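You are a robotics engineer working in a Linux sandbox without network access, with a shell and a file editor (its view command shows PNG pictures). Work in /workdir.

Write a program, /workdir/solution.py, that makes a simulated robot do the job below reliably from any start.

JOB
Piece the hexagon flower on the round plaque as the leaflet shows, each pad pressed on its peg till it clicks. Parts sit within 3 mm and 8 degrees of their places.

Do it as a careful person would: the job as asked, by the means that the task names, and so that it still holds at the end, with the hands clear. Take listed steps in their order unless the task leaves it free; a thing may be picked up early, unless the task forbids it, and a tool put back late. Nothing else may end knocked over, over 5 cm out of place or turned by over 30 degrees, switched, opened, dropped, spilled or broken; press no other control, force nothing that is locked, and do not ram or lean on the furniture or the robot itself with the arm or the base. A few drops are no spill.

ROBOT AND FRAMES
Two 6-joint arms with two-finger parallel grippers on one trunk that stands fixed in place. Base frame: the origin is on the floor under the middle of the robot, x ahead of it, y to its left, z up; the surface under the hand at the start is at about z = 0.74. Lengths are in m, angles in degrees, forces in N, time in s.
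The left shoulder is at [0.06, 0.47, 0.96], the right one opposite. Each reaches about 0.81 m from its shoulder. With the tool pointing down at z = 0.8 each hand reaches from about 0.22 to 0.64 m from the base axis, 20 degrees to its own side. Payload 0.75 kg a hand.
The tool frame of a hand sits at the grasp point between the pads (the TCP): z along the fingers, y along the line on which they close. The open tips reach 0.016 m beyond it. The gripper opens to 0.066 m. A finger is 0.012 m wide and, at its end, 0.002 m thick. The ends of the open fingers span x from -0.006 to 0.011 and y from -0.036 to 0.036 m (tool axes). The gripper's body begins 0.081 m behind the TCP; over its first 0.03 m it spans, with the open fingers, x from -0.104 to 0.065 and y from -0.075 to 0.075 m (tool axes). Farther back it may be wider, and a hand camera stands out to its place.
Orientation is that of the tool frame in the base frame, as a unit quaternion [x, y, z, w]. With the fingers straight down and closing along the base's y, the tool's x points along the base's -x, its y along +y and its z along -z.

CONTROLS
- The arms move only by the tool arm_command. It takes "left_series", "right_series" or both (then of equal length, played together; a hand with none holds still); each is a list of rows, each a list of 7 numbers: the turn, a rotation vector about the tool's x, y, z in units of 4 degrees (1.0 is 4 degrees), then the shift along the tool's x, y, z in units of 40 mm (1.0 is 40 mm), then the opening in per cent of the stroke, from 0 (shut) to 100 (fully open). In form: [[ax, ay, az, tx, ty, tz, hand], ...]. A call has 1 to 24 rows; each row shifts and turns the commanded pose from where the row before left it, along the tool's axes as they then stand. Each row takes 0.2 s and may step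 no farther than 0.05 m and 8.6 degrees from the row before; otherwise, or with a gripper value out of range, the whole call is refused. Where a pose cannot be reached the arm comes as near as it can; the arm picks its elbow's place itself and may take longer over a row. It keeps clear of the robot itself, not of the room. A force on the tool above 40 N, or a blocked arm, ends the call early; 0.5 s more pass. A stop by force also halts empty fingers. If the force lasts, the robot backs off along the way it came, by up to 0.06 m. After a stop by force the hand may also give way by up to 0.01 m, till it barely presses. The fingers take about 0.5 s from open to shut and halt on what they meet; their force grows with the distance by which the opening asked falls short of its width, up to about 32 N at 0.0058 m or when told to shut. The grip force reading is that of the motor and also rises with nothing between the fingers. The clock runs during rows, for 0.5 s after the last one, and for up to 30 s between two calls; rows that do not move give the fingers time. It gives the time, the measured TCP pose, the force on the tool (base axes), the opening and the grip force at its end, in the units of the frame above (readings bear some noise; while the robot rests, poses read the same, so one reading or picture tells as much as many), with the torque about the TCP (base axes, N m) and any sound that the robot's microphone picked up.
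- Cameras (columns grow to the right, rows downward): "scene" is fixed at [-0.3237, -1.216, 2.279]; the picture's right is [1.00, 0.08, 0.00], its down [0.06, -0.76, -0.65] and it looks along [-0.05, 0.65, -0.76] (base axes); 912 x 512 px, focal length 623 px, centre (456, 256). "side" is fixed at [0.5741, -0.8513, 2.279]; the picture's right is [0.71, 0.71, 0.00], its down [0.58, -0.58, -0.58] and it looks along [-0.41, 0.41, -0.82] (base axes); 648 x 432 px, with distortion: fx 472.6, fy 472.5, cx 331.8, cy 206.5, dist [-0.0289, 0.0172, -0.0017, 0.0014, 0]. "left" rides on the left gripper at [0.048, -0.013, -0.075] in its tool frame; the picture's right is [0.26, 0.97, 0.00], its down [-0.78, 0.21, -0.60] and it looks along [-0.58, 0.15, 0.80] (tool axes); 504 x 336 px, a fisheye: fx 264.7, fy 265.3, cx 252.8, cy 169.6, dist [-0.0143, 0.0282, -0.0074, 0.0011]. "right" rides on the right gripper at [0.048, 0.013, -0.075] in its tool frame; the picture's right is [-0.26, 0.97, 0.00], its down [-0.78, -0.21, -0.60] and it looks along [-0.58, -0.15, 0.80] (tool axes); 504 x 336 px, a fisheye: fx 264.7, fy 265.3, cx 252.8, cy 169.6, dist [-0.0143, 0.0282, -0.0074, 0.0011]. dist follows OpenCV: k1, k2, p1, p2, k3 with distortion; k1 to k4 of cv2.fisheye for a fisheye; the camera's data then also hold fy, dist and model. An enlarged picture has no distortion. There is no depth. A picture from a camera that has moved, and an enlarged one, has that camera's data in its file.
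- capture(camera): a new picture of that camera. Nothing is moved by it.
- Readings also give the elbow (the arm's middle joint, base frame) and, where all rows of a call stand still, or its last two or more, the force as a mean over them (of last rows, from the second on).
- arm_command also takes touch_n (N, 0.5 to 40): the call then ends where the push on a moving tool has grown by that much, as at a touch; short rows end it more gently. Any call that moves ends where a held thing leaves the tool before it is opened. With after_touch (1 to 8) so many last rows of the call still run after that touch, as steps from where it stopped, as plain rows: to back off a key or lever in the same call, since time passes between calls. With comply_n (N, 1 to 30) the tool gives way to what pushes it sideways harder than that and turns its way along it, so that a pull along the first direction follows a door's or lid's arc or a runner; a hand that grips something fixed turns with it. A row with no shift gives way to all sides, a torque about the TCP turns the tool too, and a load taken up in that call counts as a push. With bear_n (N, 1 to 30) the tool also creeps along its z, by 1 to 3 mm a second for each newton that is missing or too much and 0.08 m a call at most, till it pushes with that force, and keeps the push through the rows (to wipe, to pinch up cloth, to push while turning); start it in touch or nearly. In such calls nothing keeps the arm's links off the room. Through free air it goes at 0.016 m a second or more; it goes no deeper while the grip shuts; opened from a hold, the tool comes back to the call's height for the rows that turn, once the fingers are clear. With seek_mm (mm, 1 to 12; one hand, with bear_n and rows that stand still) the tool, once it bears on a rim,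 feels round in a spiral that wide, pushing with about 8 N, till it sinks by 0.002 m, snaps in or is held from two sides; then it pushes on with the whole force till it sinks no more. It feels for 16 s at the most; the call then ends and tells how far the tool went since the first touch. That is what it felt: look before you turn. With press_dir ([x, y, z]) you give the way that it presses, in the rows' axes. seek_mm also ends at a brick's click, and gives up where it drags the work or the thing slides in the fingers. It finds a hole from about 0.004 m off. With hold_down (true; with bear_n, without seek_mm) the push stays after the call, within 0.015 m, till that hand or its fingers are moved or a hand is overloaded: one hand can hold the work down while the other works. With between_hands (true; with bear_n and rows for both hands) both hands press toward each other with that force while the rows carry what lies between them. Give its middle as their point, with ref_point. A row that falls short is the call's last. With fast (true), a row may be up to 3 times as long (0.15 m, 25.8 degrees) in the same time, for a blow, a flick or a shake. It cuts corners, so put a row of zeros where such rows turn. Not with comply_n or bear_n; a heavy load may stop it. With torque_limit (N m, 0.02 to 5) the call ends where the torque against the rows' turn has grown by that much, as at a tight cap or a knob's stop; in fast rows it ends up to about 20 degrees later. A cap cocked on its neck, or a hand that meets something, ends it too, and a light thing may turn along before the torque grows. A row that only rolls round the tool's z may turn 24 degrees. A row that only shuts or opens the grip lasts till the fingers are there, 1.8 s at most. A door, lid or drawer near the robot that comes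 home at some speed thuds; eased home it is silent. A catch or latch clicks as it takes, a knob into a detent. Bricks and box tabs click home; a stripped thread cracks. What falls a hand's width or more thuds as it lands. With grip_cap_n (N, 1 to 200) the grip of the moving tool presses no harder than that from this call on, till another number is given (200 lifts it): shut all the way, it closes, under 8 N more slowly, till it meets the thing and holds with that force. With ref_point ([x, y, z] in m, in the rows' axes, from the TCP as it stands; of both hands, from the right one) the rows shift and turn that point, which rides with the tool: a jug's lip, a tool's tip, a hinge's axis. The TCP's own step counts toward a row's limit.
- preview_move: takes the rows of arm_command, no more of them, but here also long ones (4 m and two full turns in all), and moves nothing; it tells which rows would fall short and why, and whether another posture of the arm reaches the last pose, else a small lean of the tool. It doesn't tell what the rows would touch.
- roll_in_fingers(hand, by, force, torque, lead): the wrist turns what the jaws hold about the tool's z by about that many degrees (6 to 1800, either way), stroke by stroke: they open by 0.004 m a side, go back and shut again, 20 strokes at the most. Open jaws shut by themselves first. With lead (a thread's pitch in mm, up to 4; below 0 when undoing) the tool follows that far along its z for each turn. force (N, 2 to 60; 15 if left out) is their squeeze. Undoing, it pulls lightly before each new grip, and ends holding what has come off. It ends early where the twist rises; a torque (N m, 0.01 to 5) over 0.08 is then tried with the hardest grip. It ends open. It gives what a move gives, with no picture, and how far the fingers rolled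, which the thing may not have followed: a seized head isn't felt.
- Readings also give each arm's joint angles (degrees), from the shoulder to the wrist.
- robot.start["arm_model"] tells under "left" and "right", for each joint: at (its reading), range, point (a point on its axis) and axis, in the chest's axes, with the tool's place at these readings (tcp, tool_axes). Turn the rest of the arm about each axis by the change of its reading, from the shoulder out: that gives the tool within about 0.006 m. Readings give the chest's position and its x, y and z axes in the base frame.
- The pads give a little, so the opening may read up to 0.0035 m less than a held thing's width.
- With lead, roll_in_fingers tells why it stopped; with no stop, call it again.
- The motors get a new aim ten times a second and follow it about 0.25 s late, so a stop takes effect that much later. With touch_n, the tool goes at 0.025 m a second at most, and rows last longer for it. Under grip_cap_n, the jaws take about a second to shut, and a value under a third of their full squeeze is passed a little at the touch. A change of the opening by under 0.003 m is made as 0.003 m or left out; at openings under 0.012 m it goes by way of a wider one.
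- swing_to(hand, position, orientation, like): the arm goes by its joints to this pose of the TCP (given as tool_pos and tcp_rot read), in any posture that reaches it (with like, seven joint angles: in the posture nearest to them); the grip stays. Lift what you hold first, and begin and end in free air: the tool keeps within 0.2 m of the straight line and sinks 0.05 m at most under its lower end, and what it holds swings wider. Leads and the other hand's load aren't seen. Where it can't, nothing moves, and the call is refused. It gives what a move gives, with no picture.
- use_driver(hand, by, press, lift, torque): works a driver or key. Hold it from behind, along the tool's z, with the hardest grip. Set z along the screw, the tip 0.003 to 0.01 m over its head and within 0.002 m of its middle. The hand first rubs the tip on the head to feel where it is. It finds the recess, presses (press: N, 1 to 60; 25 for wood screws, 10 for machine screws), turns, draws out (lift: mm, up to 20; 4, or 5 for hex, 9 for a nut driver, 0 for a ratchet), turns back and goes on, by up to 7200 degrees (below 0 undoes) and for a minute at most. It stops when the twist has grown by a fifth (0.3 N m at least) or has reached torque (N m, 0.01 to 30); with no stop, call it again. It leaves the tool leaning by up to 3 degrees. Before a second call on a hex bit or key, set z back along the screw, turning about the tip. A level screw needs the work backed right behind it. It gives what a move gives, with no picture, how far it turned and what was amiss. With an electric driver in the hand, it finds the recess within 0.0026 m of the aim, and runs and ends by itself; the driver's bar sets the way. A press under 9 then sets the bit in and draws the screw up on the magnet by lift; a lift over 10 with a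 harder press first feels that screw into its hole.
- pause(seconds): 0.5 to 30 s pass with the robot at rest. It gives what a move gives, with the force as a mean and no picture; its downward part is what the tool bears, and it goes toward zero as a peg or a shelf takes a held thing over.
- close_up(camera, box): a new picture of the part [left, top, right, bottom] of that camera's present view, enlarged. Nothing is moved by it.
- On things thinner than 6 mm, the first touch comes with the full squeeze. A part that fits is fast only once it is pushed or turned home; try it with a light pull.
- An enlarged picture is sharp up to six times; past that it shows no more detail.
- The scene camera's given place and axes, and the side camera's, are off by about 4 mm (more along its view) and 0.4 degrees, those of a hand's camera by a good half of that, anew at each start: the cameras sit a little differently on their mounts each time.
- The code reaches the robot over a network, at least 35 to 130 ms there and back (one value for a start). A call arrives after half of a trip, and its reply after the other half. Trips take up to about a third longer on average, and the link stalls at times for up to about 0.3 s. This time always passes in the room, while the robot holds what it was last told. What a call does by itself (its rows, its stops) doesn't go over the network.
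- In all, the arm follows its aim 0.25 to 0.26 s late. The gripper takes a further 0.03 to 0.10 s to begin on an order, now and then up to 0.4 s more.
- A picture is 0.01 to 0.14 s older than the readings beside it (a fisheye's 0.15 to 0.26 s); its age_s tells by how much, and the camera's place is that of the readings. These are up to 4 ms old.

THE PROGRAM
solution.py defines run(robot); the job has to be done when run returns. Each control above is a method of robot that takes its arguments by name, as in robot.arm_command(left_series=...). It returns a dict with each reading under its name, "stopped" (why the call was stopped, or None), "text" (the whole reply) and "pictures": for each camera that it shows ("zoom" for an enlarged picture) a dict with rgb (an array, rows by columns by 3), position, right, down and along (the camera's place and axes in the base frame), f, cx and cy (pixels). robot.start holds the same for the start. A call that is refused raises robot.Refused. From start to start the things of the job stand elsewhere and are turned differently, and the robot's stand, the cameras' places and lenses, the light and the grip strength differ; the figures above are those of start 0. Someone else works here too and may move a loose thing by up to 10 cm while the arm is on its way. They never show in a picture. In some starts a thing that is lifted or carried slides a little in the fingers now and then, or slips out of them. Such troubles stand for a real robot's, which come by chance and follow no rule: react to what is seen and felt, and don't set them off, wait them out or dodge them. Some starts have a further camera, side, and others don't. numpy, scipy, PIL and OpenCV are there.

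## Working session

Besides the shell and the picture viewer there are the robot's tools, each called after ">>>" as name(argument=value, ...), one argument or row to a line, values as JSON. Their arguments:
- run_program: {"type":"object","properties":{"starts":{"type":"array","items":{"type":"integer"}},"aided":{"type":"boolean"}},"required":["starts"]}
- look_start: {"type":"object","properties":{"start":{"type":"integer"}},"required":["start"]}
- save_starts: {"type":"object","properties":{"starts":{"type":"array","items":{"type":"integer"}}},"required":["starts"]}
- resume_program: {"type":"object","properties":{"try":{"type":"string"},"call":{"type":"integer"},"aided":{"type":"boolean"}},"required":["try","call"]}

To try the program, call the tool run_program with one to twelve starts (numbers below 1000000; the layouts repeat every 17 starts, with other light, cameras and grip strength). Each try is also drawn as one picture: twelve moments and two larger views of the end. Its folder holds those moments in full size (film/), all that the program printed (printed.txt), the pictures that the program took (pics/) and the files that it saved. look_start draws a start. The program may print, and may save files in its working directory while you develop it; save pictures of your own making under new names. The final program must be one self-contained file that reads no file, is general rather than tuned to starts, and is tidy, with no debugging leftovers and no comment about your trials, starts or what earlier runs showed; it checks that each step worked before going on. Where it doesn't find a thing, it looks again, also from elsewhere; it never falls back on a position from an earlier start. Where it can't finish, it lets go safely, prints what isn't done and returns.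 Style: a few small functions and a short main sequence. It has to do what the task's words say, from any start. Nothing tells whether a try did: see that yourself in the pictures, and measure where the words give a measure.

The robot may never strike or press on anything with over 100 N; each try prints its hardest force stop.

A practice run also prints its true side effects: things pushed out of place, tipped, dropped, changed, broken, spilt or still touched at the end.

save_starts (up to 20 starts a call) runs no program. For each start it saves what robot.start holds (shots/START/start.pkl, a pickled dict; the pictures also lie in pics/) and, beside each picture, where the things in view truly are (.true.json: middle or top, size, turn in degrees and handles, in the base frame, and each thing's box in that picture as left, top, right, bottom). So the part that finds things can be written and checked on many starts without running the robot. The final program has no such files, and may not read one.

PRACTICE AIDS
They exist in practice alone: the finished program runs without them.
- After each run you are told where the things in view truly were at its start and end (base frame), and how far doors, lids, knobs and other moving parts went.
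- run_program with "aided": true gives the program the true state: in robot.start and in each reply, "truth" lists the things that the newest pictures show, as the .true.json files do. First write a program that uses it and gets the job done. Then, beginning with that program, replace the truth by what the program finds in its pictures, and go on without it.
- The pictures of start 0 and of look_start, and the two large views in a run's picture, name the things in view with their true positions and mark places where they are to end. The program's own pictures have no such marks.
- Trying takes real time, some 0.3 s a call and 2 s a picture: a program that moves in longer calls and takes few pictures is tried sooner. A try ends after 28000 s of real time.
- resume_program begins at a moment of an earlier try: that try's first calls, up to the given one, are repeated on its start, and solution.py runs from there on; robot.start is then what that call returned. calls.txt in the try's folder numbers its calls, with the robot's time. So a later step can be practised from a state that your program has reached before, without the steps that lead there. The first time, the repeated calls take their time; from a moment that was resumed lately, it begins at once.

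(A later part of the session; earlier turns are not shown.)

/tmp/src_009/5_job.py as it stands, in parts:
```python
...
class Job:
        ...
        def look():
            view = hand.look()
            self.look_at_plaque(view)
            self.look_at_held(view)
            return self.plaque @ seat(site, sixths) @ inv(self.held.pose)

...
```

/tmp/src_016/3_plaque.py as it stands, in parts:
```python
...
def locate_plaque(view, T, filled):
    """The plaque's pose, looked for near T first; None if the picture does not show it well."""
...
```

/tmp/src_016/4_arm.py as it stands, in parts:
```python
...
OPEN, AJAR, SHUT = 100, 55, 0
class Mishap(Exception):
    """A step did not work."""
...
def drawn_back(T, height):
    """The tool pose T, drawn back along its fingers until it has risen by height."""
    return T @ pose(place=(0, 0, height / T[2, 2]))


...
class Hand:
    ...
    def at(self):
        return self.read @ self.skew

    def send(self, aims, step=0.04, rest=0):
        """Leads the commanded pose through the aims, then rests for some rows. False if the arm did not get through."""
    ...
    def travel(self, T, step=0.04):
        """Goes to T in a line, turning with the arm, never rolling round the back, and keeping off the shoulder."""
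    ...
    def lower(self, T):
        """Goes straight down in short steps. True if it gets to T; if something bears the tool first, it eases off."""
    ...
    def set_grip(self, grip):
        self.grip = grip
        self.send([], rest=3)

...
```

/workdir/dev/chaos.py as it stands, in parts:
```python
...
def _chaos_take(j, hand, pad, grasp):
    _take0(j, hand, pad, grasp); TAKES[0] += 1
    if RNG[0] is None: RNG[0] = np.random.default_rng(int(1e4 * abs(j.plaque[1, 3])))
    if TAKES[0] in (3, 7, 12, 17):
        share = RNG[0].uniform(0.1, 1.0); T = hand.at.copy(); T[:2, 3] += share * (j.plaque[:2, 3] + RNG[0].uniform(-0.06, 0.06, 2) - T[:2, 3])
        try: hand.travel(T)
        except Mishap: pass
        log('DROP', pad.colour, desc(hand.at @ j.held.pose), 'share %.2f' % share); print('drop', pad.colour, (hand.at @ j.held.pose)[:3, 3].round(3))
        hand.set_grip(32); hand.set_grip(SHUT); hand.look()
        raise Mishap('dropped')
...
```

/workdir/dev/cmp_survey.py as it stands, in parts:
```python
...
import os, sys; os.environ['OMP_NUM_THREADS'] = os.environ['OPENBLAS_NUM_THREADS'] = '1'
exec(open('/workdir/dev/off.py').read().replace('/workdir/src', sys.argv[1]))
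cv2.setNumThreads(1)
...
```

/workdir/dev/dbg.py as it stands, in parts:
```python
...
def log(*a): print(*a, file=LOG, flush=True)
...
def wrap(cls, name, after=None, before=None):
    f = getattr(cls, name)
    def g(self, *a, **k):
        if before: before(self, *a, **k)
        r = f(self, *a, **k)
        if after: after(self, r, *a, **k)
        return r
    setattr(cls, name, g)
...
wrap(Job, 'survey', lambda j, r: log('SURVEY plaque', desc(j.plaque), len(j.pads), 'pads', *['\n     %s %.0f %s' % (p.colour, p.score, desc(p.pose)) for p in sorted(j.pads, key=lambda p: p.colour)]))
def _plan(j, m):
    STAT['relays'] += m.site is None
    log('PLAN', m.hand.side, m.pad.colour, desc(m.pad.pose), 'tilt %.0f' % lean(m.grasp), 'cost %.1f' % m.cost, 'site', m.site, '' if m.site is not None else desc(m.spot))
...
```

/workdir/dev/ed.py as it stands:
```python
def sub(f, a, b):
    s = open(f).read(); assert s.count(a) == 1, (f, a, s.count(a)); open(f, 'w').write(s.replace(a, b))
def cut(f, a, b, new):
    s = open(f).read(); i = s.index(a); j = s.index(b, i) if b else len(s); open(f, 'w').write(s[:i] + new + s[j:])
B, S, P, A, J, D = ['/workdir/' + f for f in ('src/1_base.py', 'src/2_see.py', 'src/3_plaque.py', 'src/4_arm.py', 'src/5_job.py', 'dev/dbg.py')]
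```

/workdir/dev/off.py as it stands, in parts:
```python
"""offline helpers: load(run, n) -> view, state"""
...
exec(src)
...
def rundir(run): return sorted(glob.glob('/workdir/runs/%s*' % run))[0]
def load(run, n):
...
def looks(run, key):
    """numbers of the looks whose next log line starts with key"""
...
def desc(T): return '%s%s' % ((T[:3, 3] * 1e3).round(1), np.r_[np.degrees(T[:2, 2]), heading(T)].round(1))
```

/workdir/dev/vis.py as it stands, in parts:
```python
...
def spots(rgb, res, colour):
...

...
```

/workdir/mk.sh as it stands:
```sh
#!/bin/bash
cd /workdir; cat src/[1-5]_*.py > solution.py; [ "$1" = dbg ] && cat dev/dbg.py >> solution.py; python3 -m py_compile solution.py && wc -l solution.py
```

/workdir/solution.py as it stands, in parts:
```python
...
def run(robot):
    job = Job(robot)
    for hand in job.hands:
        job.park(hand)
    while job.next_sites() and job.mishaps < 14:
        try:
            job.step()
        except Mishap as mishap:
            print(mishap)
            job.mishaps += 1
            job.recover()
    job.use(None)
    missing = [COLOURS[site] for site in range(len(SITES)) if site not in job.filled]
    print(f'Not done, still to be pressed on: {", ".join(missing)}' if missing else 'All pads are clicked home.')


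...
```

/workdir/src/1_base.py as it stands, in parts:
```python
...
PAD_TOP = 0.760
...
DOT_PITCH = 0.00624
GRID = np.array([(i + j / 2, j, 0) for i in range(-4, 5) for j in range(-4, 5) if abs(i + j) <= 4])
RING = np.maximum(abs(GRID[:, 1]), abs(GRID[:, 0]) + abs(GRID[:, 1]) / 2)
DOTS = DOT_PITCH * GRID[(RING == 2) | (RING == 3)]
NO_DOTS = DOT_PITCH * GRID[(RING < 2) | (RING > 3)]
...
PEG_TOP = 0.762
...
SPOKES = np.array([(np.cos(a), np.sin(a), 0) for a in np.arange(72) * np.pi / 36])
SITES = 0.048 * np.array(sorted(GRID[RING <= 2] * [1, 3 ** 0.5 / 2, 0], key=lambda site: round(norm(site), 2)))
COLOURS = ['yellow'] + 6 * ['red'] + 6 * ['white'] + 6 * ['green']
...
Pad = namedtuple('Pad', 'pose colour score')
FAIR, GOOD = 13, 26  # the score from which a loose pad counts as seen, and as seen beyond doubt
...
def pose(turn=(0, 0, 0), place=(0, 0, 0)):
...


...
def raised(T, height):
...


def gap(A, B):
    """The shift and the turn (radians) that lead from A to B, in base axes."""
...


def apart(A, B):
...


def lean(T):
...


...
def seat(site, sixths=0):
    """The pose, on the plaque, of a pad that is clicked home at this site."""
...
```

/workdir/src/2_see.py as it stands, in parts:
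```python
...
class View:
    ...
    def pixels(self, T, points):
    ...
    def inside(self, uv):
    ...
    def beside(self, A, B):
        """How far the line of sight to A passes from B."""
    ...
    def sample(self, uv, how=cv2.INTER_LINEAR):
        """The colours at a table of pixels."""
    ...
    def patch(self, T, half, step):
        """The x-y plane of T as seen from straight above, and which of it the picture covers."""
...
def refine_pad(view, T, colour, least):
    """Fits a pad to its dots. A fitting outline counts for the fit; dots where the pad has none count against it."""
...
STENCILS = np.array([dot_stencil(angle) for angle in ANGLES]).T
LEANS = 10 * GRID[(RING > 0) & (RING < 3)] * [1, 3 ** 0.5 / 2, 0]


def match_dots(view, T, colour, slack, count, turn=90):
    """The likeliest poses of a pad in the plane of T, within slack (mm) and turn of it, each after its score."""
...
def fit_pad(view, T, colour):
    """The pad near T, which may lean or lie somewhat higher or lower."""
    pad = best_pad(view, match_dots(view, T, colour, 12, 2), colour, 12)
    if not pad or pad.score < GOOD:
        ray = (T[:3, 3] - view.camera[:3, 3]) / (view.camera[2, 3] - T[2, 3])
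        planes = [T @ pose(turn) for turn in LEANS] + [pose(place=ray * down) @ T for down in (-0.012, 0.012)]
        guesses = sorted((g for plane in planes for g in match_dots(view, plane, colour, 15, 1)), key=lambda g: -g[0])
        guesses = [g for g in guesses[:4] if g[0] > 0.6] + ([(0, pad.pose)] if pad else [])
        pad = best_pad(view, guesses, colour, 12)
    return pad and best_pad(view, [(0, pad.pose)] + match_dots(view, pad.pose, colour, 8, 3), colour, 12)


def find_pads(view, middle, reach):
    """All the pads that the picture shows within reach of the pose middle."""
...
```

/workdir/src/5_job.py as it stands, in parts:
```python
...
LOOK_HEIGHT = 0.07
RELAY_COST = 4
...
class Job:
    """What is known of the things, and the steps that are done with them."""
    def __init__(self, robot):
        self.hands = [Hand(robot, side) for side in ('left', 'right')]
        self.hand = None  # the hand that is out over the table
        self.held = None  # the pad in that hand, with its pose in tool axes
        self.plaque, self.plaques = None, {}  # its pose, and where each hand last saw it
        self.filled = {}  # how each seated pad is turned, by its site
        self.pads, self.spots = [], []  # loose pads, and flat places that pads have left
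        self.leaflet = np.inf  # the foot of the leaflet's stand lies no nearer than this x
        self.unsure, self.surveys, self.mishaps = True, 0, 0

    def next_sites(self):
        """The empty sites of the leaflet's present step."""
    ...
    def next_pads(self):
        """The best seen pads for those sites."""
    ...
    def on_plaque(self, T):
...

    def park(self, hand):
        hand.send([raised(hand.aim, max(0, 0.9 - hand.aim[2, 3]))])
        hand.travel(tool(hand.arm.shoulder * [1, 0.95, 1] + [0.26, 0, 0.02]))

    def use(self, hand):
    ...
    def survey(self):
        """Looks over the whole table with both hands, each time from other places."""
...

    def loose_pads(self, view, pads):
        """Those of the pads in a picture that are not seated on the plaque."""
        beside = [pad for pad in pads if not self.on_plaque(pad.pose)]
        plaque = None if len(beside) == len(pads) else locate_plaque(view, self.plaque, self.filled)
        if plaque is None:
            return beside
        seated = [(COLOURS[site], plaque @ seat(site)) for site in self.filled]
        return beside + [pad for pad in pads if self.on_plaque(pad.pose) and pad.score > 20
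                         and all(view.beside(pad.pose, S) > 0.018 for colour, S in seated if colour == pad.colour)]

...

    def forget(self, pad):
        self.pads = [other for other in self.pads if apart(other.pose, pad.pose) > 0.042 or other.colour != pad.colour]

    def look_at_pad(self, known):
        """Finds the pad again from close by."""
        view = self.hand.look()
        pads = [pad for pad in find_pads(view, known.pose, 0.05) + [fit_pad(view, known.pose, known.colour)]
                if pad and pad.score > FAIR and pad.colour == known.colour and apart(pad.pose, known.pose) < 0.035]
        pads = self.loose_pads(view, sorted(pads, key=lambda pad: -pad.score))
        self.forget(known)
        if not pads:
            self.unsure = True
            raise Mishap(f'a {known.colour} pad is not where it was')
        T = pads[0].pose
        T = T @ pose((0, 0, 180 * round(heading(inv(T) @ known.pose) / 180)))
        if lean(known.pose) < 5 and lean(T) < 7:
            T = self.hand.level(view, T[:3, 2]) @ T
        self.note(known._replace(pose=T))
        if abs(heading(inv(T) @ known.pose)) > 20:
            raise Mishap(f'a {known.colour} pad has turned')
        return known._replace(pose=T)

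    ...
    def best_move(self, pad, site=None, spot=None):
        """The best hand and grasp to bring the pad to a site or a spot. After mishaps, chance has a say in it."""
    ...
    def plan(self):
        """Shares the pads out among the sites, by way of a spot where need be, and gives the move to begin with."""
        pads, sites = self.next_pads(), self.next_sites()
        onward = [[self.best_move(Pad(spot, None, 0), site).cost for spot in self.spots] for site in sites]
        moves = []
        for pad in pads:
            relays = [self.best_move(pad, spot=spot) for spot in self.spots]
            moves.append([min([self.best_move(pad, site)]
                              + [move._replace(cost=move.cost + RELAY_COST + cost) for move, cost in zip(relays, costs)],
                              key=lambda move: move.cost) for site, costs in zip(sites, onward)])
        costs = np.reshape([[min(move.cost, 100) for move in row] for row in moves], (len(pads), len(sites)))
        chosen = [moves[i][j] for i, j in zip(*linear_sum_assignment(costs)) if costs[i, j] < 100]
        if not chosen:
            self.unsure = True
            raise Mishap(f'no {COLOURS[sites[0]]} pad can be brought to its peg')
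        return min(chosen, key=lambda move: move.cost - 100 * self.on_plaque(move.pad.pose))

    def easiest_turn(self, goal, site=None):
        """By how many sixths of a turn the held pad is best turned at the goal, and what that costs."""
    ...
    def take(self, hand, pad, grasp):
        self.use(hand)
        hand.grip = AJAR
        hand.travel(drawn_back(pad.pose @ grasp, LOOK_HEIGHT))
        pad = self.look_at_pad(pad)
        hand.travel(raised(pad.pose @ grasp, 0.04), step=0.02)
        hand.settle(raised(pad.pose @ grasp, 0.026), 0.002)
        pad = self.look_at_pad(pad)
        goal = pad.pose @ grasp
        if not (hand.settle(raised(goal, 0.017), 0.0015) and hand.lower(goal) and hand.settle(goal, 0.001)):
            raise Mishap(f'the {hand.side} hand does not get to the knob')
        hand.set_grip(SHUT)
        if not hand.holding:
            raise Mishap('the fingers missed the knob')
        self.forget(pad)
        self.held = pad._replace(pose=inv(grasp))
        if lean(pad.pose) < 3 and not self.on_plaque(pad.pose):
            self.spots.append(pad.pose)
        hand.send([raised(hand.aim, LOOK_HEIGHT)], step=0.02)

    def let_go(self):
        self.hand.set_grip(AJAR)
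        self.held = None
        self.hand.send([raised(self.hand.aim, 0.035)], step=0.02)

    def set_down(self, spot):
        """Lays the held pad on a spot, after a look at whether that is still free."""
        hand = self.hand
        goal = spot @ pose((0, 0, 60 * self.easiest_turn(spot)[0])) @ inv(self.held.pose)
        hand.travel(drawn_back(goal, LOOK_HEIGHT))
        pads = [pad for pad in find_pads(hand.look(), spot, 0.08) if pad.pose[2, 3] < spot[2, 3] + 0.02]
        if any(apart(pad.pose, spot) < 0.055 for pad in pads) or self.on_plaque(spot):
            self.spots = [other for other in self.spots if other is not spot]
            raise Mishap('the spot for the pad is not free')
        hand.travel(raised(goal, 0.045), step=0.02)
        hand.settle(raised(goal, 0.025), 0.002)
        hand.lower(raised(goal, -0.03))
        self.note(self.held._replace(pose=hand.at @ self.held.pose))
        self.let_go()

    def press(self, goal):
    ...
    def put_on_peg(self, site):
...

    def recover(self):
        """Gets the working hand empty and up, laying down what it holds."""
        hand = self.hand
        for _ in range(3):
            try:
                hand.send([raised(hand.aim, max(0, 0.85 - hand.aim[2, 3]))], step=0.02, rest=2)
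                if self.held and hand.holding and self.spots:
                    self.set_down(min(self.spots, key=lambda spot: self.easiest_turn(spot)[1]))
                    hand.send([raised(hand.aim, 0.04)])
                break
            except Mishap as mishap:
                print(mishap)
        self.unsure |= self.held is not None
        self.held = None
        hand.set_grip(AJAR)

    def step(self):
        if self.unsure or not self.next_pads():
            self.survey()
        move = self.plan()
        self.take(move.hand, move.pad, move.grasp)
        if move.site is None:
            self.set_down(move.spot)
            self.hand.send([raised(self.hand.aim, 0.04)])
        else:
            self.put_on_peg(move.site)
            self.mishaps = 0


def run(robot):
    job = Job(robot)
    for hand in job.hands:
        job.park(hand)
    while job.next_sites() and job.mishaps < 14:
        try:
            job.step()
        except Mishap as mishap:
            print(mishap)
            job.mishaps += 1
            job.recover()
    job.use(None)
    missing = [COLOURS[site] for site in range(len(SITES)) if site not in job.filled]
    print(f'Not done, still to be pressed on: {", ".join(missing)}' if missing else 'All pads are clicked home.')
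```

```bash
cd /workdir; cat > /tmp/t.py <<'EOF'
exec(open('/workdir/dev/off.py').read())
tiles=[]
for run,first,place,col in (('016_start24',101,(0.435,0.305,0.768),'red'),('016_start23',202,(0.385,-0.005,0.785),'white'),('016_start30',158,(0.404,-0.03,0.783),'white'),('016_start20',260,(0.43,-0.02,0.785),'green')):
    row=[]
    for n in range(first,first+40):
        v,s=load(run,n); T=pose(place=place); uv=v.pixels(T,[0,0,0])
        if not (v.inside(uv-25) and v.inside(uv+25)) or len(row)>=9: continue
        if v.sample([[uv]]).max()<50: continue
        pads=[p for p in find_pads(v,T,0.05) if apart(p.pose,T)<0.03]
        rgb=v.patch(T,80,0.0006)[0][...,::-1].astype(np.uint8).copy(); cv2.putText(rgb,'%s/%d'%(run[-2:],n),(2,12),0,.45,(0,255,255),1); row.append(rgb)
        print(run,n,[(p.colour,round(p.score),desc(p.pose)) for p in pads])
    tiles.append(np.hstack(row+[0*row[0]]*(9-len(row))))
cv2.imwrite('v/a.png',np.vstack(tiles))
EOF
export OMP_NUM_THREADS=1 OPENBLAS_NUM_THREADS=1; python3 /tmp/t.py | cut -c1-200
```

```text
016_start24 102 []
016_start24 105 []
016_start24 106 []
016_start24 132 []
016_start24 133 []
016_start24 134 []
016_start24 138 []
016_start23 205 []
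016_start23 207 []
016_start23 215 []
016_start23 217 []
016_start23 228 [('white', 34, '[412.4 -13.4 797.1][-27.6  15.9  47.3]')]
016_start23 229 []
016_start23 240 []
016_start23 241 [('white', 21, '[392.9 -14.1 785.7][-19.7  20.5  -7.5]')]
016_start30 163 []
016_start30 164 []
016_start30 173 []
016_start30 174 []
016_start30 183 []
016_start30 193 []
016_start20 263 []
016_start20 274 []
016_start20 275 [('green', 34, '[419.5 -20.6 797.1][-0.7  0.8  0.2]')]
016_start20 285 []
016_start20 286 []
016_start20 296 []
```

View /workdir/v/a.png

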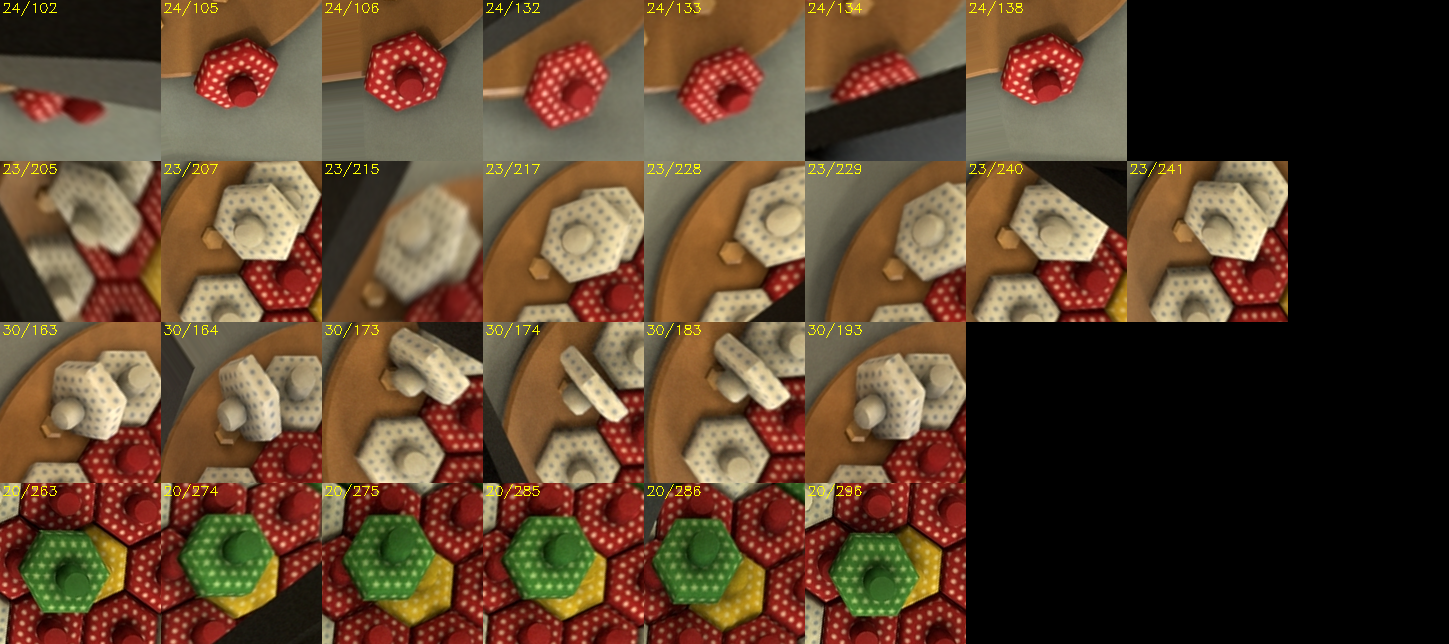

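```bash
cd /workdir
cat > /tmp/ed5.py <<'EOF'
exec(open('/workdir/dev/ed.py').read())
sub(S, """LEANS = 10 * GRID[(RING > 0) & (RING < 3)] * [1, 3 ** 0.5 / 2, 0]
""", """LEANS = 10 * HONEYCOMB  # rotation vectors
""")
sub(S, "[T @ pose(turn) for turn in LEANS] +", "[T @ pose(turn) for turn in LEANS[1:19]] +")
sub(B, """DOTS = DOT_PITCH * GRID[(RING == 2)""", """HONEYCOMB = np.array(sorted(GRID * [1, 3 ** 0.5 / 2, 0], key=lambda cell: round(norm(cell), 2)))  # from the middle out
DOTS = DOT_PITCH * GRID[(RING == 2)""")
sub(B, "SITES = 0.048 * np.array(sorted(GRID[RING <= 2] * [1, 3 ** 0.5 / 2, 0], key=lambda site: round(norm(site), 2)))", "SITES = 0.048 * HONEYCOMB[:19]")
s = open(S).read().rstrip('\n') + '''


def find_fallen_pads(view, T, colour):
    """Fits of pads near T that may lie steeply or on top of other things, the best first."""
    planes = [raised(T, height) @ pose(turn) for height in (0, 0.012, 0.024, 0.036) for turn in LEANS]
    guesses = sorted((g for plane in planes for g in match_dots(view, plane, colour, 30, 2)), key=lambda g: -g[0])
    pads = filter(None, (refine_pad(view, guess, colour, 12) for _, guess in guesses[:80]))
    return sorted((pad for pad in pads if pad.score > FAIR), key=lambda pad: -pad.score)


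'''
open(S, 'w').write(s)
EOF
python3 /tmp/ed5.py; cat > /tmp/t.py <<'EOF'
exec(open('/workdir/dev/off.py').read())
import time
old=0.048 * np.array(sorted(GRID[RING <= 2] * [1, 3 ** 0.5 / 2, 0], key=lambda site: round(norm(site), 2))); assert np.allclose(old,SITES)
for r in sys.argv[1:]:
    L=open('/workdir/runs/016_start%s/log.txt'%r).read().split('\n')
    for i,l in enumerate(L):
        if l.startswith('DROP'):
            n=int([x for x in L[i:i+4] if x.startswith('  look')][0].split()[1]); col=l.split()[1]; a=[float(x) for x in re.findall(r'-?\d+\.?\d*',l)]
            v,s=load('016_start%s'%r,n); t=time.time(); pads=find_fallen_pads(v,pose(place=(a[0]/1e3,a[1]/1e3,PAD_TOP)),col); u=[]
            for p in pads:
                if all(norm(gap(p.pose,q.pose)[:3])>0.004 for q in u): u.append(p)
            print(r,n,col,'%.0fs'%(time.time()-t),len(pads),[(round(p.score),desc(p.pose)) for p in u[:2]])
EOF
export OMP_NUM_THREADS=1 OPENBLAS_NUM_THREADS=1; python3 /tmp/t.py 18 20 23 > /tmp/o1 2>&1 & python3 /tmp/t.py 24 30 31 > /tmp/o2 2>&1; wait; cat /tmp/o1 /tmp/o2
```

```text
18 33 red 9s 35 [(37, '[377.7 281.8 771.9][-0.5 12.6  4. ]')]
18 74 red 9s 17 [(44, '[359.9 -13.5 753.7][ 0.7 10.2 -1. ]'), (16, '[356.   -8.6 764. ][19.9  5.4 58.7]')]
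18 115 white 7s 8 [(29, '[514.5 324.9 759.2][  0.7 -14.4 -92.4]')]
20 33 red 8s 47 [(47, '[388.6 -73.2 774.9][-10.7 -12.6   6.6]'), (13, '[394.7 -72.4 775.8][ -3.9 -11.9   8.1]')]
20 74 red 9s 26 [(40, '[397.9   7.  781.2][-33.5 -16.8 -11.3]')]
20 143 white 8s 31 [(45, '[ 377.7 -203.4  759.6][ 0.2  0.5 47. ]')]
20 189 green 8s 21 [(33, '[420.2 -12.3 794.3][ 1.3 -1.5  0.7]')]
23 33 red 8s 32 [(34, '[456.5 138.5 774.6][-9.2 12.2 53.9]')]
23 93 red 9s 38 [(49, '[357.3 -70.3 759.2][-14.3 -15.2 -84.3]')]
23 140 white 8s 15 [(33, '[ 456.4 -117.   749.7][ 1.1  0.5 -0.4]')]
23 181 white 6s 10 [(28, '[393.7 -10.1 779.5][-33.3  14.6  50.3]'), (15, '[390.6  -4.2 786.5][-39.3  -5.3 -14. ]')]
24 33 red 8s 6 [(25, '[435.1 304.9 763.7][12.1 34.  31.5]'), (14, '[430.9 302.4 765.2][10.7 32.8 32.5]')]
24 71 red 9s 32 [(46, '[460.9   0.6 760.4][  0.4  -0.2 -67.5]'), (15, '[458.2  -0.4 766.9][-15.9  25.2  -8.3]')]
30 33 red 8s 6 [(31, '[513.1  83.1 783.7][24.5 10.8 -0.1]'), (15, '[508.3  83.9 795.9][33.3  6.2 69.1]')]
30 71 red 8s 45 [(45, '[401.4 -30.7 771.4][ -3.9 -12.7  33.1]'), (13, '[396.5 -33.6 768.7][-15.3 -23.   29.9]')]
30 115 white 7s 15 [(31, '[443.9 -49.5 766.5][ 0.5  0.1 -4.9]'), (15, '[436.4 -48.8 780.9][ 17.8   5.2 -67.2]')]
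31 33 red 8s 45 [(42, '[541.1 236.2 772.9][-8.4 -6.5 -1.5]'), (14, '[537.4 235.3 785.9][ 23.1 -16.3  61.7]')]
31 71 red 8s 10 [(30, '[479.7 103.  777.6][ -4.4 -18.6   4.3]'), (19, '[508.4 131.6 768.8][-0.1  1.5 -0.6]')]
31 112 white 7s 11 [(24, '[491.7 326.  761.9][ -4.5  21.9 -78.2]')]
31 155 white 7s 15 [(47, '[457.2 100.5 773.6][ -7.8  -7.5 -14.3]')]
```

```bash
cd /workdir; cat > /tmp/ed6.py <<'EOF'
exec(open('/workdir/dev/ed.py').read())
sub(J, """        self.pads, self.spots = [], []  # loose pads, and flat places that pads have left
""", """        self.pads, self.spots = [], []  # loose pads, and places that pads have left
        self.lost = None  # where a pad last fell or went missing
""")
sub(J, """    def park(self, hand):
""", """    def free_spots(self):
        return [spot for spot in self.spots
                if not self.on_plaque(spot) and all(apart(spot, pad.pose) > 0.06 for pad in self.pads)]

    def park(self, hand):
""")
cut(J, "    def loose_pads(self", "    def forget(self", '''    def search(self):
        """Looks closely at the place where a pad was lost."""
        place, colour = pose(place=(*self.lost[:2, 3], PAD_TOP)), COLOURS[self.next_sites()[0]]
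        move = self.best_move(Pad(place, colour, 0), spot=place)
        self.use(move.hand)
        self.hand.grip = OPEN
        self.hand.travel(drawn_back(place @ move.grasp, 0.1))
        view = self.hand.look()
        for pad in self.loose_pads(view, find_fallen_pads(view, place, colour))[:1]:
            self.note(pad)

    def loose_pads(self, view, pads):
        """Those of the pads in a picture that are not seated on the plaque, the best seen first."""
        plaque = locate_plaque(view, self.plaque, self.filled) if any(self.on_plaque(pad.pose) for pad in pads) else None

        def unseated(pad):
            seats = [plaque @ seat(site) for site in self.filled if COLOURS[site] == pad.colour]
            return all(norm(gap(pad.pose, S)[:3]) > 0.018 if pad.score > GOOD else view.beside(pad.pose, S) > 0.018
                       for S in seats)

        return [pad for pad in sorted(pads, key=lambda pad: -pad.score)
                if not self.on_plaque(pad.pose) or (plaque is not None and pad.score > 20 and unseated(pad))]

    def note(self, pad):
        self.forget(pad)
        self.pads.append(pad)

''')
sub(J, """        pads = self.loose_pads(view, sorted(pads, key=lambda pad: -pad.score))
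""", """        pads = self.loose_pads(view, pads)
""")
sub(J, """            self.unsure = True
            raise Mishap(f'a {known.colour} pad is not where it was')""", """            self.lost, self.unsure = known.pose, True
            raise Mishap(f'a {known.colour} pad is not where it was')""")
sub(J, """        pads, sites = self.next_pads(), self.next_sites()
        onward = [[self.best_move(Pad(spot, None, 0), site).cost for spot in self.spots] for site in sites]
""", """        pads, sites, spots = self.next_pads(), self.next_sites(), self.free_spots()
        onward = [[RELAY_COST + lean(spot) / 3 + self.best_move(Pad(spot, None, 0), site).cost for spot in spots]
                  for site in sites]
""")
sub(J, "for spot in self.spots]\n            moves.append", "for spot in spots]\n            moves.append")
sub(J, "cost=move.cost + RELAY_COST + cost)", "cost=move.cost + cost)")
sub(J, """        if not hand.holding:
            raise Mishap('the fingers missed the knob')""", """        if not hand.holding:
            hand.set_grip(AJAR)
            raise Mishap('the fingers missed the knob')""")
sub(J, """        if lean(pad.pose) < 3 and not self.on_plaque(pad.pose):
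            self.spots.append(pad.pose)
""", """        if lean(pad.pose) < 15 and all(apart(pad.pose, spot) > 0.03 for spot in self.spots):
            self.spots.append(pad.pose)
""")
sub(J, """    def let_go(self):
        self.hand.set_grip(AJAR)
        self.held = None
        self.hand.send([raised(self.hand.aim, 0.035)], step=0.02)
""", """    def let_go(self, rise):
        self.hand.set_grip(AJAR)
        self.held = None
        self.hand.send([raised(self.hand.aim, rise)], step=0.02)
""")
sub(J, " for pad in pads) or self.on_plaque(spot):", " for pad in pads):")
sub(J, """        self.note(self.held._replace(pose=hand.at @ self.held.pose))
        self.let_go()
""", """        self.note(self.held._replace(pose=hand.at @ self.held.pose))
        self.let_go(LOOK_HEIGHT)
""")
sub(J, """        self.let_go()
        self.filled""", """        self.let_go(0.035)
        self.filled""")
cut(J, "    def recover(self):", "def run(robot)", '''    def recover(self):
        """Gets the working hand empty and up. It lays what it holds on a spot, else on whatever is below."""
        hand = self.hand
        hand.send([raised(hand.aim, max(0, 0.85 - hand.aim[2, 3]))], step=0.02, rest=2)
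        for _ in range(3):
            if self.held and hand.holding and self.free_spots():
                try:
                    self.set_down(min(self.free_spots(), key=lambda spot: self.easiest_turn(spot)[1] + lean(spot) / 3))
                except Mishap as mishap:
                    print(mishap)
        if self.held:
            self.lost, self.unsure = hand.at @ self.held.pose, True
            if hand.holding:
                hand.lower(raised(hand.at, PEG_TOP - 0.03 - hand.at[2, 3]))
            self.let_go(LOOK_HEIGHT)

    def step(self):
        if self.unsure or not self.next_pads():
            self.survey()
        if self.lost is not None and len(self.next_pads()) < len(self.next_sites()):
            self.search()
        move = self.plan()
        self.take(move.hand, move.pad, move.grasp)
        if move.site is None:
            self.set_down(move.spot)
        else:
            self.put_on_peg(move.site)
            self.mishaps = 0


''')
sub(D, "def _plan(j, m):", "wrap(Job, 'search', lambda j, r: log('SEARCH', *[desc(p.pose) + ' %.0f' % p.score for p in j.next_pads() if apart(p.pose, j.lost) < 0.06]))\ndef _plan(j, m):")
EOF
python3 /tmp/ed6.py; sed -n '/def set_down/,/def press/p' src/5_job.py; cat > /tmp/t.py <<'EOF'
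# false loose pads on the plaque: every confirm / hover / late-survey look of runs without drops
exec(open('/workdir/dev/off.py').read())
cv2.setNumThreads(1)
bad=0; tot=0; top=[]
for run in sys.argv[1:]:
    ns=looks(run,'plaque'); L=open(rundir(run)+'/log.txt').read().split('\n')
    ns=[int(L[i-2].split()[1]) for i,l in enumerate(L) if 'SEATED' in l][2::2]
    for n in ns:
        v,s=load(run,n); j=Job.__new__(Job); j.plaque=s['plaque']; j.filled=s['filled']
        pads=[p for p in find_pads(v,s['plaque'],0.14)]
        if n%3==0: pads+=find_fallen_pads(v,pose(place=(*s['at'][:2,3],PAD_TOP)),COLOURS[max(s['filled'])])
        pads=[p for p in pads if j.on_plaque(p.pose)]; tot+=len(pads)
        for p in j.loose_pads(v,pads): bad+=1; print(run,n,p.colour,round(p.score),desc(inv(s['plaque'])@p.pose))
print(bad,tot)
EOF
export OMP_NUM_THREADS=1 OPENBLAS_NUM_THREADS=1; timeout 560 python3 /tmp/t.py 015_start9 015_start15 015_start17 015_start22 > /tmp/o1 2>&1 & timeout 560 python3 /tmp/t.py 015_start29 015_start19 015_start27 015_start28 > /tmp/o2 2>&1; wait; cat /tmp/o1 /tmp/o2
```

```text
    def set_down(self, spot):
        """Lays the held pad on a spot, after a look at whether that is still free."""
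        hand = self.hand
        goal = spot @ pose((0, 0, 60 * self.easiest_turn(spot)[0])) @ inv(self.held.pose)
        hand.travel(drawn_back(goal, LOOK_HEIGHT))
        pads = [pad for pad in find_pads(hand.look(), spot, 0.08) if pad.pose[2, 3] < spot[2, 3] + 0.02]
        if any(apart(pad.pose, spot) < 0.055 for pad in pads):
            self.spots = [other for other in self.spots if other is not spot]
            raise Mishap('the spot for the pad is not free')
        hand.travel(raised(goal, 0.045), step=0.02)
        hand.settle(raised(goal, 0.025), 0.002)
        hand.lower(raised(goal, -0.03))
        self.note(self.held._replace(pose=hand.at @ self.held.pose))
        self.let_go(LOOK_HEIGHT)

    def press(self, goal):
0 349
0 346
```

```bash
cd /workdir; sed -i 's/T = hand.at.copy(); T\[:2, 3\]/T = hand.aim @ hand.skew; T[:2, 3]/; s/; print(.drop., pad.colour.*$//' dev/chaos.py; ./mk.sh dbg; cat dev/chaos.py >> solution.py; sed -i 's/job.mishaps < 14/job.mishaps < 7/' solution.py; python3 -m py_compile solution.py; tail -14 solution.py; rm -rf /tmp/src_017; cp -r src /tmp/src_017
```

```text
1094 solution.py
# ======== practice only: lets go of some pads on the way to the plaque
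TAKES = [0]; RNG = [None]
_take0 = Job.take
def _chaos_take(j, hand, pad, grasp):
    _take0(j, hand, pad, grasp); TAKES[0] += 1
    if RNG[0] is None: RNG[0] = np.random.default_rng(int(1e4 * abs(j.plaque[1, 3])))
    if TAKES[0] in (3, 7, 12, 17):
        share = RNG[0].uniform(0.1, 1.0); T = hand.aim @ hand.skew; T[:2, 3] += share * (j.plaque[:2, 3] + RNG[0].uniform(-0.06, 0.06, 2) - T[:2, 3])
        try: hand.travel(T)
        except Mishap: pass
        log('DROP', pad.colour, desc(hand.at @ j.held.pose), 'share %.2f' % share)
        hand.set_grip(32); hand.set_grip(SHUT); hand.look()
        raise Mishap('dropped')
Job.take = _chaos_take
```

>>> run_program(
  starts=[18,23,24,20,26,32],
)

```text
start 18: the program ran to its end; ended at 2180 s after 1419 calls; force stops 0; side effects: none; picture: runs/017_start18/film.png
truly, at the start (base frame, m): round plaque middle [0.376, 0.159, 0.751], turned -92.0 degrees; hexagon pad middle [0.289, 0.359, 0.761], turned -88.0 degrees; hexagon pad middle [0.361, -0.076, 0.761], turned -92.0 degrees; hexagon pad middle [0.463, 0.526, 0.761], turned 146.0 degrees; hexagon pad middle [0.268, -0.043, 0.761], turned -106.0 degrees; hexagon pad middle [0.435, -0.152, 0.761], turned -92.0 degrees; hexagon pad middle [0.36, 0.51, 0.761], turned -88.0 degrees; hexagon pad middle [0.479, 0.434, 0.761], turned 94.0 degrees; hexagon pad middle [0.573, 0.383, 0.757], turned -3.0 degrees; hexagon pad middle [0.286, 0.433, 0.761], turned -88.0 degrees; hexagon pad middle [0.528, -0.241, 0.761], turned -69.0 degrees; hexagon pad middle [0.255, 0.537, 0.761], turned -9.0 degrees; hexagon pad middle [0.433, -0.226, 0.761], turned -92.0 degrees; hexagon pad middle [0.26, -0.195, 0.761], turned -49.0 degrees; hexagon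 pad middle [0.51, -0.104, 0.761], turned -7.0 degrees; hexagon pad middle [0.443, 0.365, 0.761], turned -88.0 degrees
truly, at the end (base frame, m): round plaque middle [0.375, 0.161, 0.751], turned -93.0 degrees; hexagon pad middle [0.375, 0.161, 0.769], turned -92.0 degrees; hexagon pad middle [0.416, 0.135, 0.769], turned -92.0 degrees; hexagon pad middle [0.418, 0.183, 0.769], turned -152.0 degrees; hexagon pad middle [0.335, 0.187, 0.769], turned -153.0 degrees; hexagon pad middle [0.373, 0.113, 0.769], turned -33.0 degrees; hexagon pad middle [0.377, 0.209, 0.769], turned -93.0 degrees; hexagon pad middle [0.333, 0.139, 0.769], turned 27.0 degrees; hexagon pad middle [0.414, 0.087, 0.769], turned -31.0 degrees; hexagon pad middle [0.371, 0.065, 0.769], turned -152.0 degrees; hexagon pad middle [0.458, 0.157, 0.769], turned -32.0 degrees; hexagon pad middle [0.294, 0.213, 0.769], turned -153.0 degrees; hexagon pad middle [0.292, 0.165, 0.769], turned -33.0 degrees; hexagon pad middle [0.456, 0.109, 0.769], turned -33.0 degrees; hexagon pad middle [0.33, 0.091, 0.769], turned 27.0 degrees; hexagon pad middle [0.29, 0.117, 0.769], turned -153.0 degrees
dropped
dropped
dropped
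dropped
All pads are clicked home.
{'press': 19, 'fail': 0, 'stops': 0, 'relays': 7, 'sup': 127} pics 231 real 3454

start 23: the program ran to its end; ended at 1864 s after 1251 calls; force stops 0; side effects: none; picture: runs/017_start23/film.png
truly, at the start (base frame, m): round plaque middle [0.463, 0.042, 0.751], turned -94.0 degrees; hexagon pad middle [0.335, 0.256, 0.761], turned -90.0 degrees; hexagon pad middle [0.409, -0.178, 0.761], turned -89.0 degrees; hexagon pad middle [0.518, 0.406, 0.761], turned 139.0 degrees; hexagon pad middle [0.313, -0.157, 0.761], turned 2.0 degrees; hexagon pad middle [0.552, -0.252, 0.761], turned -74.0 degrees; hexagon pad middle [0.412, 0.404, 0.761], turned -90.0 degrees; hexagon pad middle [0.589, 0.432, 0.761], turned 0.0 degrees; hexagon pad middle [0.595, 0.241, 0.761], turned 178.0 degrees; hexagon pad middle [0.335, 0.33, 0.761], turned -90.0 degrees; hexagon pad middle [0.411, -0.326, 0.761], turned -89.0 degrees; hexagon pad middle [0.335, 0.404, 0.761], turned -90.0 degrees; hexagon pad middle [0.55, -0.356, 0.761], turned -177.0 degrees; hexagon pad middle [0.321, -0.255, 0.761], turned 7.0 degrees; hexagon pad middle [0.498, -0.153, 0.761], turned 129.0 degrees; hexagon pad middle [0.496, 0.221, 0.761], turned 95.0 degrees
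truly, at the end (base frame, m): round plaque middle [0.461, 0.042, 0.751], turned -93.0 degrees; hexagon pad middle [0.461, 0.042, 0.769], turned -93.0 degrees; hexagon pad middle [0.458, -0.006, 0.769], turned -94.0 degrees; hexagon pad middle [0.463, 0.09, 0.769], turned 147.0 degrees; hexagon pad middle [0.501, 0.016, 0.769], turned 27.0 degrees; hexagon pad middle [0.418, 0.021, 0.769], turned -34.0 degrees; hexagon pad middle [0.421, 0.069, 0.769], turned -154.0 degrees; hexagon pad middle [0.504, 0.064, 0.769], turned -33.0 degrees; hexagon pad middle [0.506, 0.112, 0.769], turned -153.0 degrees; hexagon pad middle [0.466, 0.138, 0.769], turned -34.0 degrees; hexagon pad middle [0.498, -0.032, 0.769], turned -154.0 degrees; hexagon pad middle [0.38, 0.095, 0.769], turned 146.0 degrees; hexagon pad middle [0.378, 0.047, 0.769], turned -94.0 degrees; hexagon pad middle [0.455, -0.053, 0.769], turned -34.0 degrees; hexagon pad middle [0.544, 0.038, 0.769], turned 146.0 degrees; hexagon pad middle [0.546, 0.086, 0.769], turned 87.0 degrees
dropped
dropped
dropped
dropped
All pads are clicked home.
{'press': 19, 'fail': 0, 'stops': 0, 'relays': 1, 'sup': 170} pics 215 real 2966

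start 24: the program ran to its end; ended at 2041 s after 1363 calls; force stops 0; side effects: none; picture: runs/017_start24/film.png
truly, at the start (base frame, m): round plaque middle [0.38, 0.177, 0.751], turned -89.0 degrees; hexagon pad middle [0.237, 0.376, 0.761], turned -42.0 degrees; hexagon pad middle [0.318, -0.019, 0.761], turned -90.0 degrees; hexagon pad middle [0.389, 0.554, 0.761], turned -90.0 degrees; hexagon pad middle [0.241, -0.019, 0.761], turned -90.0 degrees; hexagon pad middle [0.482, -0.113, 0.761], turned -157.0 degrees; hexagon pad middle [0.312, 0.554, 0.761], turned -90.0 degrees; hexagon pad middle [0.479, 0.57, 0.761], turned 121.0 degrees; hexagon pad middle [0.515, 0.437, 0.758], turned -123.0 degrees; hexagon pad middle [0.23, 0.461, 0.761], turned -104.0 degrees; hexagon pad middle [0.317, -0.167, 0.761], turned -90.0 degrees; hexagon pad middle [0.235, 0.554, 0.761], turned -90.0 degrees; hexagon pad middle [0.43, -0.196, 0.761], turned -119.0 degrees; hexagon pad middle [0.24, -0.093, 0.761], turned -90.0 degrees; hexagon pad middle [0.395, -0.019, 0.761], turned -90.0 degrees; hexagon pad middle [0.389, 0.406, 0.761], turned -90.0 degrees
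truly, at the end (base frame, m): round plaque middle [0.38, 0.177, 0.751], turned -89.0 degrees; hexagon pad middle [0.38, 0.177, 0.769], turned -89.0 degrees; hexagon pad middle [0.339, 0.153, 0.769], turned 152.0 degrees; hexagon pad middle [0.381, 0.129, 0.769], turned -149.0 degrees; hexagon pad middle [0.422, 0.202, 0.769], turned -90.0 degrees; hexagon pad middle [0.338, 0.201, 0.769], turned 91.0 degrees; hexagon pad middle [0.422, 0.154, 0.769], turned -150.0 degrees; hexagon pad middle [0.38, 0.225, 0.769], turned 151.0 degrees; hexagon pad middle [0.297, 0.177, 0.769], turned -149.0 degrees; hexagon pad middle [0.297, 0.224, 0.769], turned 152.0 degrees; hexagon pad middle [0.421, 0.25, 0.769], turned 31.0 degrees; hexagon pad middle [0.463, 0.226, 0.769], turned -149.0 degrees; hexagon pad middle [0.338, 0.249, 0.769], turned -89.0 degrees; hexagon pad middle [0.379, 0.273, 0.769], turned -150.0 degrees; hexagon pad middle [0.422, 0.106, 0.769], turned -88.0 degrees; hexagon pad middle [0.464, 0.13, 0.769], turned -89.0 degrees
dropped
a red pad is not where it was
dropped
dropped
dropped
All pads are clicked home.
{'press': 19, 'fail': 0, 'stops': 0, 'relays': 4, 'sup': 175} pics 244 real 3335

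start 20: the program ran to its end; ended at 2186 s after 1354 calls; force stops 0; side effects: none; picture: runs/017_start20/film.png
truly, at the start (base frame, m): round plaque middle [0.452, -0.017, 0.751], turned 5.0 degrees; hexagon pad middle [0.285, 0.206, 0.761], turned -90.0 degrees; hexagon pad middle [0.361, -0.226, 0.761], turned -90.0 degrees; hexagon pad middle [0.439, 0.354, 0.761], turned -90.0 degrees; hexagon pad middle [0.261, -0.215, 0.761], turned 128.0 degrees; hexagon pad middle [0.438, -0.3, 0.761], turned -90.0 degrees; hexagon pad middle [0.361, 0.372, 0.761], turned 99.0 degrees; hexagon pad middle [0.439, 0.28, 0.761], turned -90.0 degrees; hexagon pad middle [0.563, 0.174, 0.758], turned -26.0 degrees; hexagon pad middle [0.285, 0.28, 0.761], turned -90.0 degrees; hexagon pad middle [0.346, -0.409, 0.761], turned 66.0 degrees; hexagon pad middle [0.285, 0.354, 0.761], turned -90.0 degrees; hexagon pad middle [0.475, -0.4, 0.761], turned -22.0 degrees; hexagon pad middle [0.284, -0.3, 0.761], turned -90.0 degrees; hexagon pad middle [0.518, -0.245, 0.761], turned 146.0 degrees; hexagon pad middle [0.439, 0.206, 0.761], turned -90.0 degrees
truly, at the end (base frame, m): round plaque middle [0.452, -0.017, 0.751], turned 6.0 degrees; hexagon pad middle [0.452, -0.017, 0.769], turned 6.0 degrees; hexagon pad middle [0.48, -0.056, 0.769], turned -175.0 degrees; hexagon pad middle [0.424, 0.022, 0.769], turned -54.0 degrees; hexagon pad middle [0.432, -0.06, 0.769], turned 65.0 degrees; hexagon pad middle [0.5, -0.012, 0.769], turned -114.0 degrees; hexagon pad middle [0.404, -0.021, 0.769], turned 65.0 degrees; hexagon pad middle [0.472, 0.027, 0.769], turned -114.0 degrees; hexagon pad middle [0.52, 0.032, 0.769], turned -54.0 degrees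; hexagon pad middle [0.284, 0.28, 0.761], turned -90.0 degrees; hexagon pad middle [0.46, -0.099, 0.769], turned 65.0 degrees; hexagon pad middle [0.285, 0.354, 0.761], turned -90.0 degrees; hexagon pad middle [0.376, 0.018, 0.769], turned 66.0 degrees; hexagon pad middle [0.285, -0.3, 0.761], turned -90.0 degrees; hexagon pad middle [0.515, -0.162, 0.753], turned -153.0 degrees; hexagon pad middle [0.439, 0.206, 0.761], turned -90.0 degrees
dropped
the pad does not click
dropped
dropped
dropped
the plaque is not where it was
the right hand does not get to the knob
the right hand does not get to the knob
the right hand does not get to the knob
the plaque is not where it was
a white pad is not where it was
Not done, still to be pressed on: white, green, green, green, green, green, green
{'press': 13, 'fail': 1, 'stops': 0, 'relays': 0, 'sup': 173} pics 252 real 3477

start 26: the program ran to its end; ended at 2304 s after 1352 calls; force stops 0; side effects: none; picture: runs/017_start26/film.png
truly, at the start (base frame, m): round plaque middle [0.397, 0.154, 0.751], turned -92.0 degrees; hexagon pad middle [0.285, 0.356, 0.761], turned -90.0 degrees; hexagon pad middle [0.367, -0.071, 0.761], turned -89.0 degrees; hexagon pad middle [0.432, 0.524, 0.761], turned -90.0 degrees; hexagon pad middle [0.29, -0.073, 0.761], turned -89.0 degrees; hexagon pad middle [0.532, -0.135, 0.761], turned 120.0 degrees; hexagon pad middle [0.355, 0.448, 0.761], turned 82.0 degrees; hexagon pad middle [0.439, 0.43, 0.761], turned -90.0 degrees; hexagon pad middle [0.533, 0.344, 0.761], turned -29.0 degrees; hexagon pad middle [0.285, 0.43, 0.761], turned -90.0 degrees; hexagon pad middle [0.37, -0.219, 0.761], turned -89.0 degrees; hexagon pad middle [0.285, 0.504, 0.761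], turned -90.0 degrees; hexagon pad middle [0.505, -0.243, 0.761], turned 162.0 degrees; hexagon pad middle [0.265, -0.179, 0.761], turned 104.0 degrees; hexagon pad middle [0.478, -0.058, 0.761], turned 166.0 degrees; hexagon pad middle [0.539, 0.529, 0.761], turned 30.0 degrees
truly, at the end (base frame, m): round plaque middle [0.393, 0.15, 0.751], turned -92.0 degrees; hexagon pad middle [0.393, 0.15, 0.769], turned -92.0 degrees; hexagon pad middle [0.434, 0.125, 0.769], turned -92.0 degrees; hexagon pad middle [0.436, 0.173, 0.769], turned -153.0 degrees; hexagon pad middle [0.351, 0.128, 0.769], turned -92.0 degrees; hexagon pad middle [0.391, 0.102, 0.769], turned 148.0 degrees; hexagon pad middle [0.352, 0.176, 0.769], turned -33.0 degrees; hexagon pad middle [0.395, 0.198, 0.769], turned -93.0 degrees; hexagon pad middle [0.31, 0.153, 0.769], turned -92.0 degrees; hexagon pad middle [0.478, 0.195, 0.769], turned -92.0 degrees; hexagon pad middle [0.432, 0.077, 0.769], turned -93.0 degrees; hexagon pad middle [0.312, 0.201, 0.769], turned 147.0 degrees; hexagon pad middle [0.437, 0.221, 0.769], turned -93.0 degrees; hexagon pad middle [0.39, 0.054, 0.769], turned 27.0 degrees; hexagon pad middle [0.476, 0.147, 0.769], turned -152.0 degrees; hexagon pad middle [0.474, 0.099, 0.769], turned -33.0 degrees
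dropped
dropped
a white pad is not where it was
dropped
dropped
All pads are clicked home.
{'press': 20, 'fail': 1, 'stops': 0, 'relays': 2, 'sup': 166} pics 239 real 3663

start 32: the program ran to its end; ended at 1965 s after 1280 calls; force stops 1, the hardest at 40 N; side effects: none; picture: runs/017_start32/film.png
truly, at the start (base frame, m): round plaque middle [0.393, 0.083, 0.751], turned -91.0 degrees; hexagon pad middle [0.291, 0.329, 0.761], turned -91.0 degrees; hexagon pad middle [0.349, -0.134, 0.761], turned -80.0 degrees; hexagon pad middle [0.497, 0.477, 0.761], turned 79.0 degrees; hexagon pad middle [0.273, -0.148, 0.761], turned -80.0 degrees; hexagon pad middle [0.457, -0.194, 0.761], turned -77.0 degrees; hexagon pad middle [0.37, 0.476, 0.761], turned -91.0 degrees; hexagon pad middle [0.479, 0.4, 0.761], turned -16.0 degrees; hexagon pad middle [0.561, 0.29, 0.759], turned -126.0 degrees; hexagon pad middle [0.292, 0.403, 0.761], turned -91.0 degrees; hexagon pad middle [0.375, -0.28, 0.761], turned -80.0 degrees; hexagon pad middle [0.293, 0.477, 0.761], turned -91.0 degrees; hexagon pad middle [0.473, -0.27, 0.761], turned -134.0 degrees; hexagon pad middle [0.286, -0.221, 0.761], turned -80.0 degrees; hexagon pad middle [0.533, -0.132, 0.761], turned -12.0 degrees; hexagon pad middle [0.466, 0.3, 0.761], turned -145.0 degrees
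truly, at the end (base frame, m): round plaque middle [0.387, 0.084, 0.751], turned -92.0 degrees; hexagon pad middle [0.387, 0.084, 0.769], turned -92.0 degrees; hexagon pad middle [0.385, 0.036, 0.769], turned -92.0 degrees; hexagon pad middle [0.388, 0.132, 0.769], turned 88.0 degrees; hexagon pad middle [0.346, 0.109, 0.769], turned 147.0 degrees; hexagon pad middle [0.345, 0.061, 0.769], turned -32.0 degrees; hexagon pad middle [0.428, 0.059, 0.769], turned -152.0 degrees; hexagon pad middle [0.429, 0.107, 0.769], turned -32.0 degrees; hexagon pad middle [0.43, 0.155, 0.769], turned -32.0 degrees; hexagon pad middle [0.471, 0.13, 0.769], turned -92.0 degrees; hexagon pad middle [0.47, 0.082, 0.769], turned -92.0 degrees; hexagon pad middle [0.305, 0.134, 0.769], turned 148.0 degrees; hexagon pad middle [0.304, 0.086, 0.769], turned -92.0 degrees; hexagon pad middle [0.384, -0.012, 0.769], turned -152.0 degrees; hexagon pad middle [0.426, 0.011, 0.769], turned 28.0 degrees; hexagon pad middle [0.469, 0.034, 0.769], turned -152.0 degrees
dropped
dropped
dropped
dropped
All pads are clicked home.
{'press': 20, 'fail': 1, 'stops': 1, 'relays': 1, 'sup': 160} pics 218 real 3230
```

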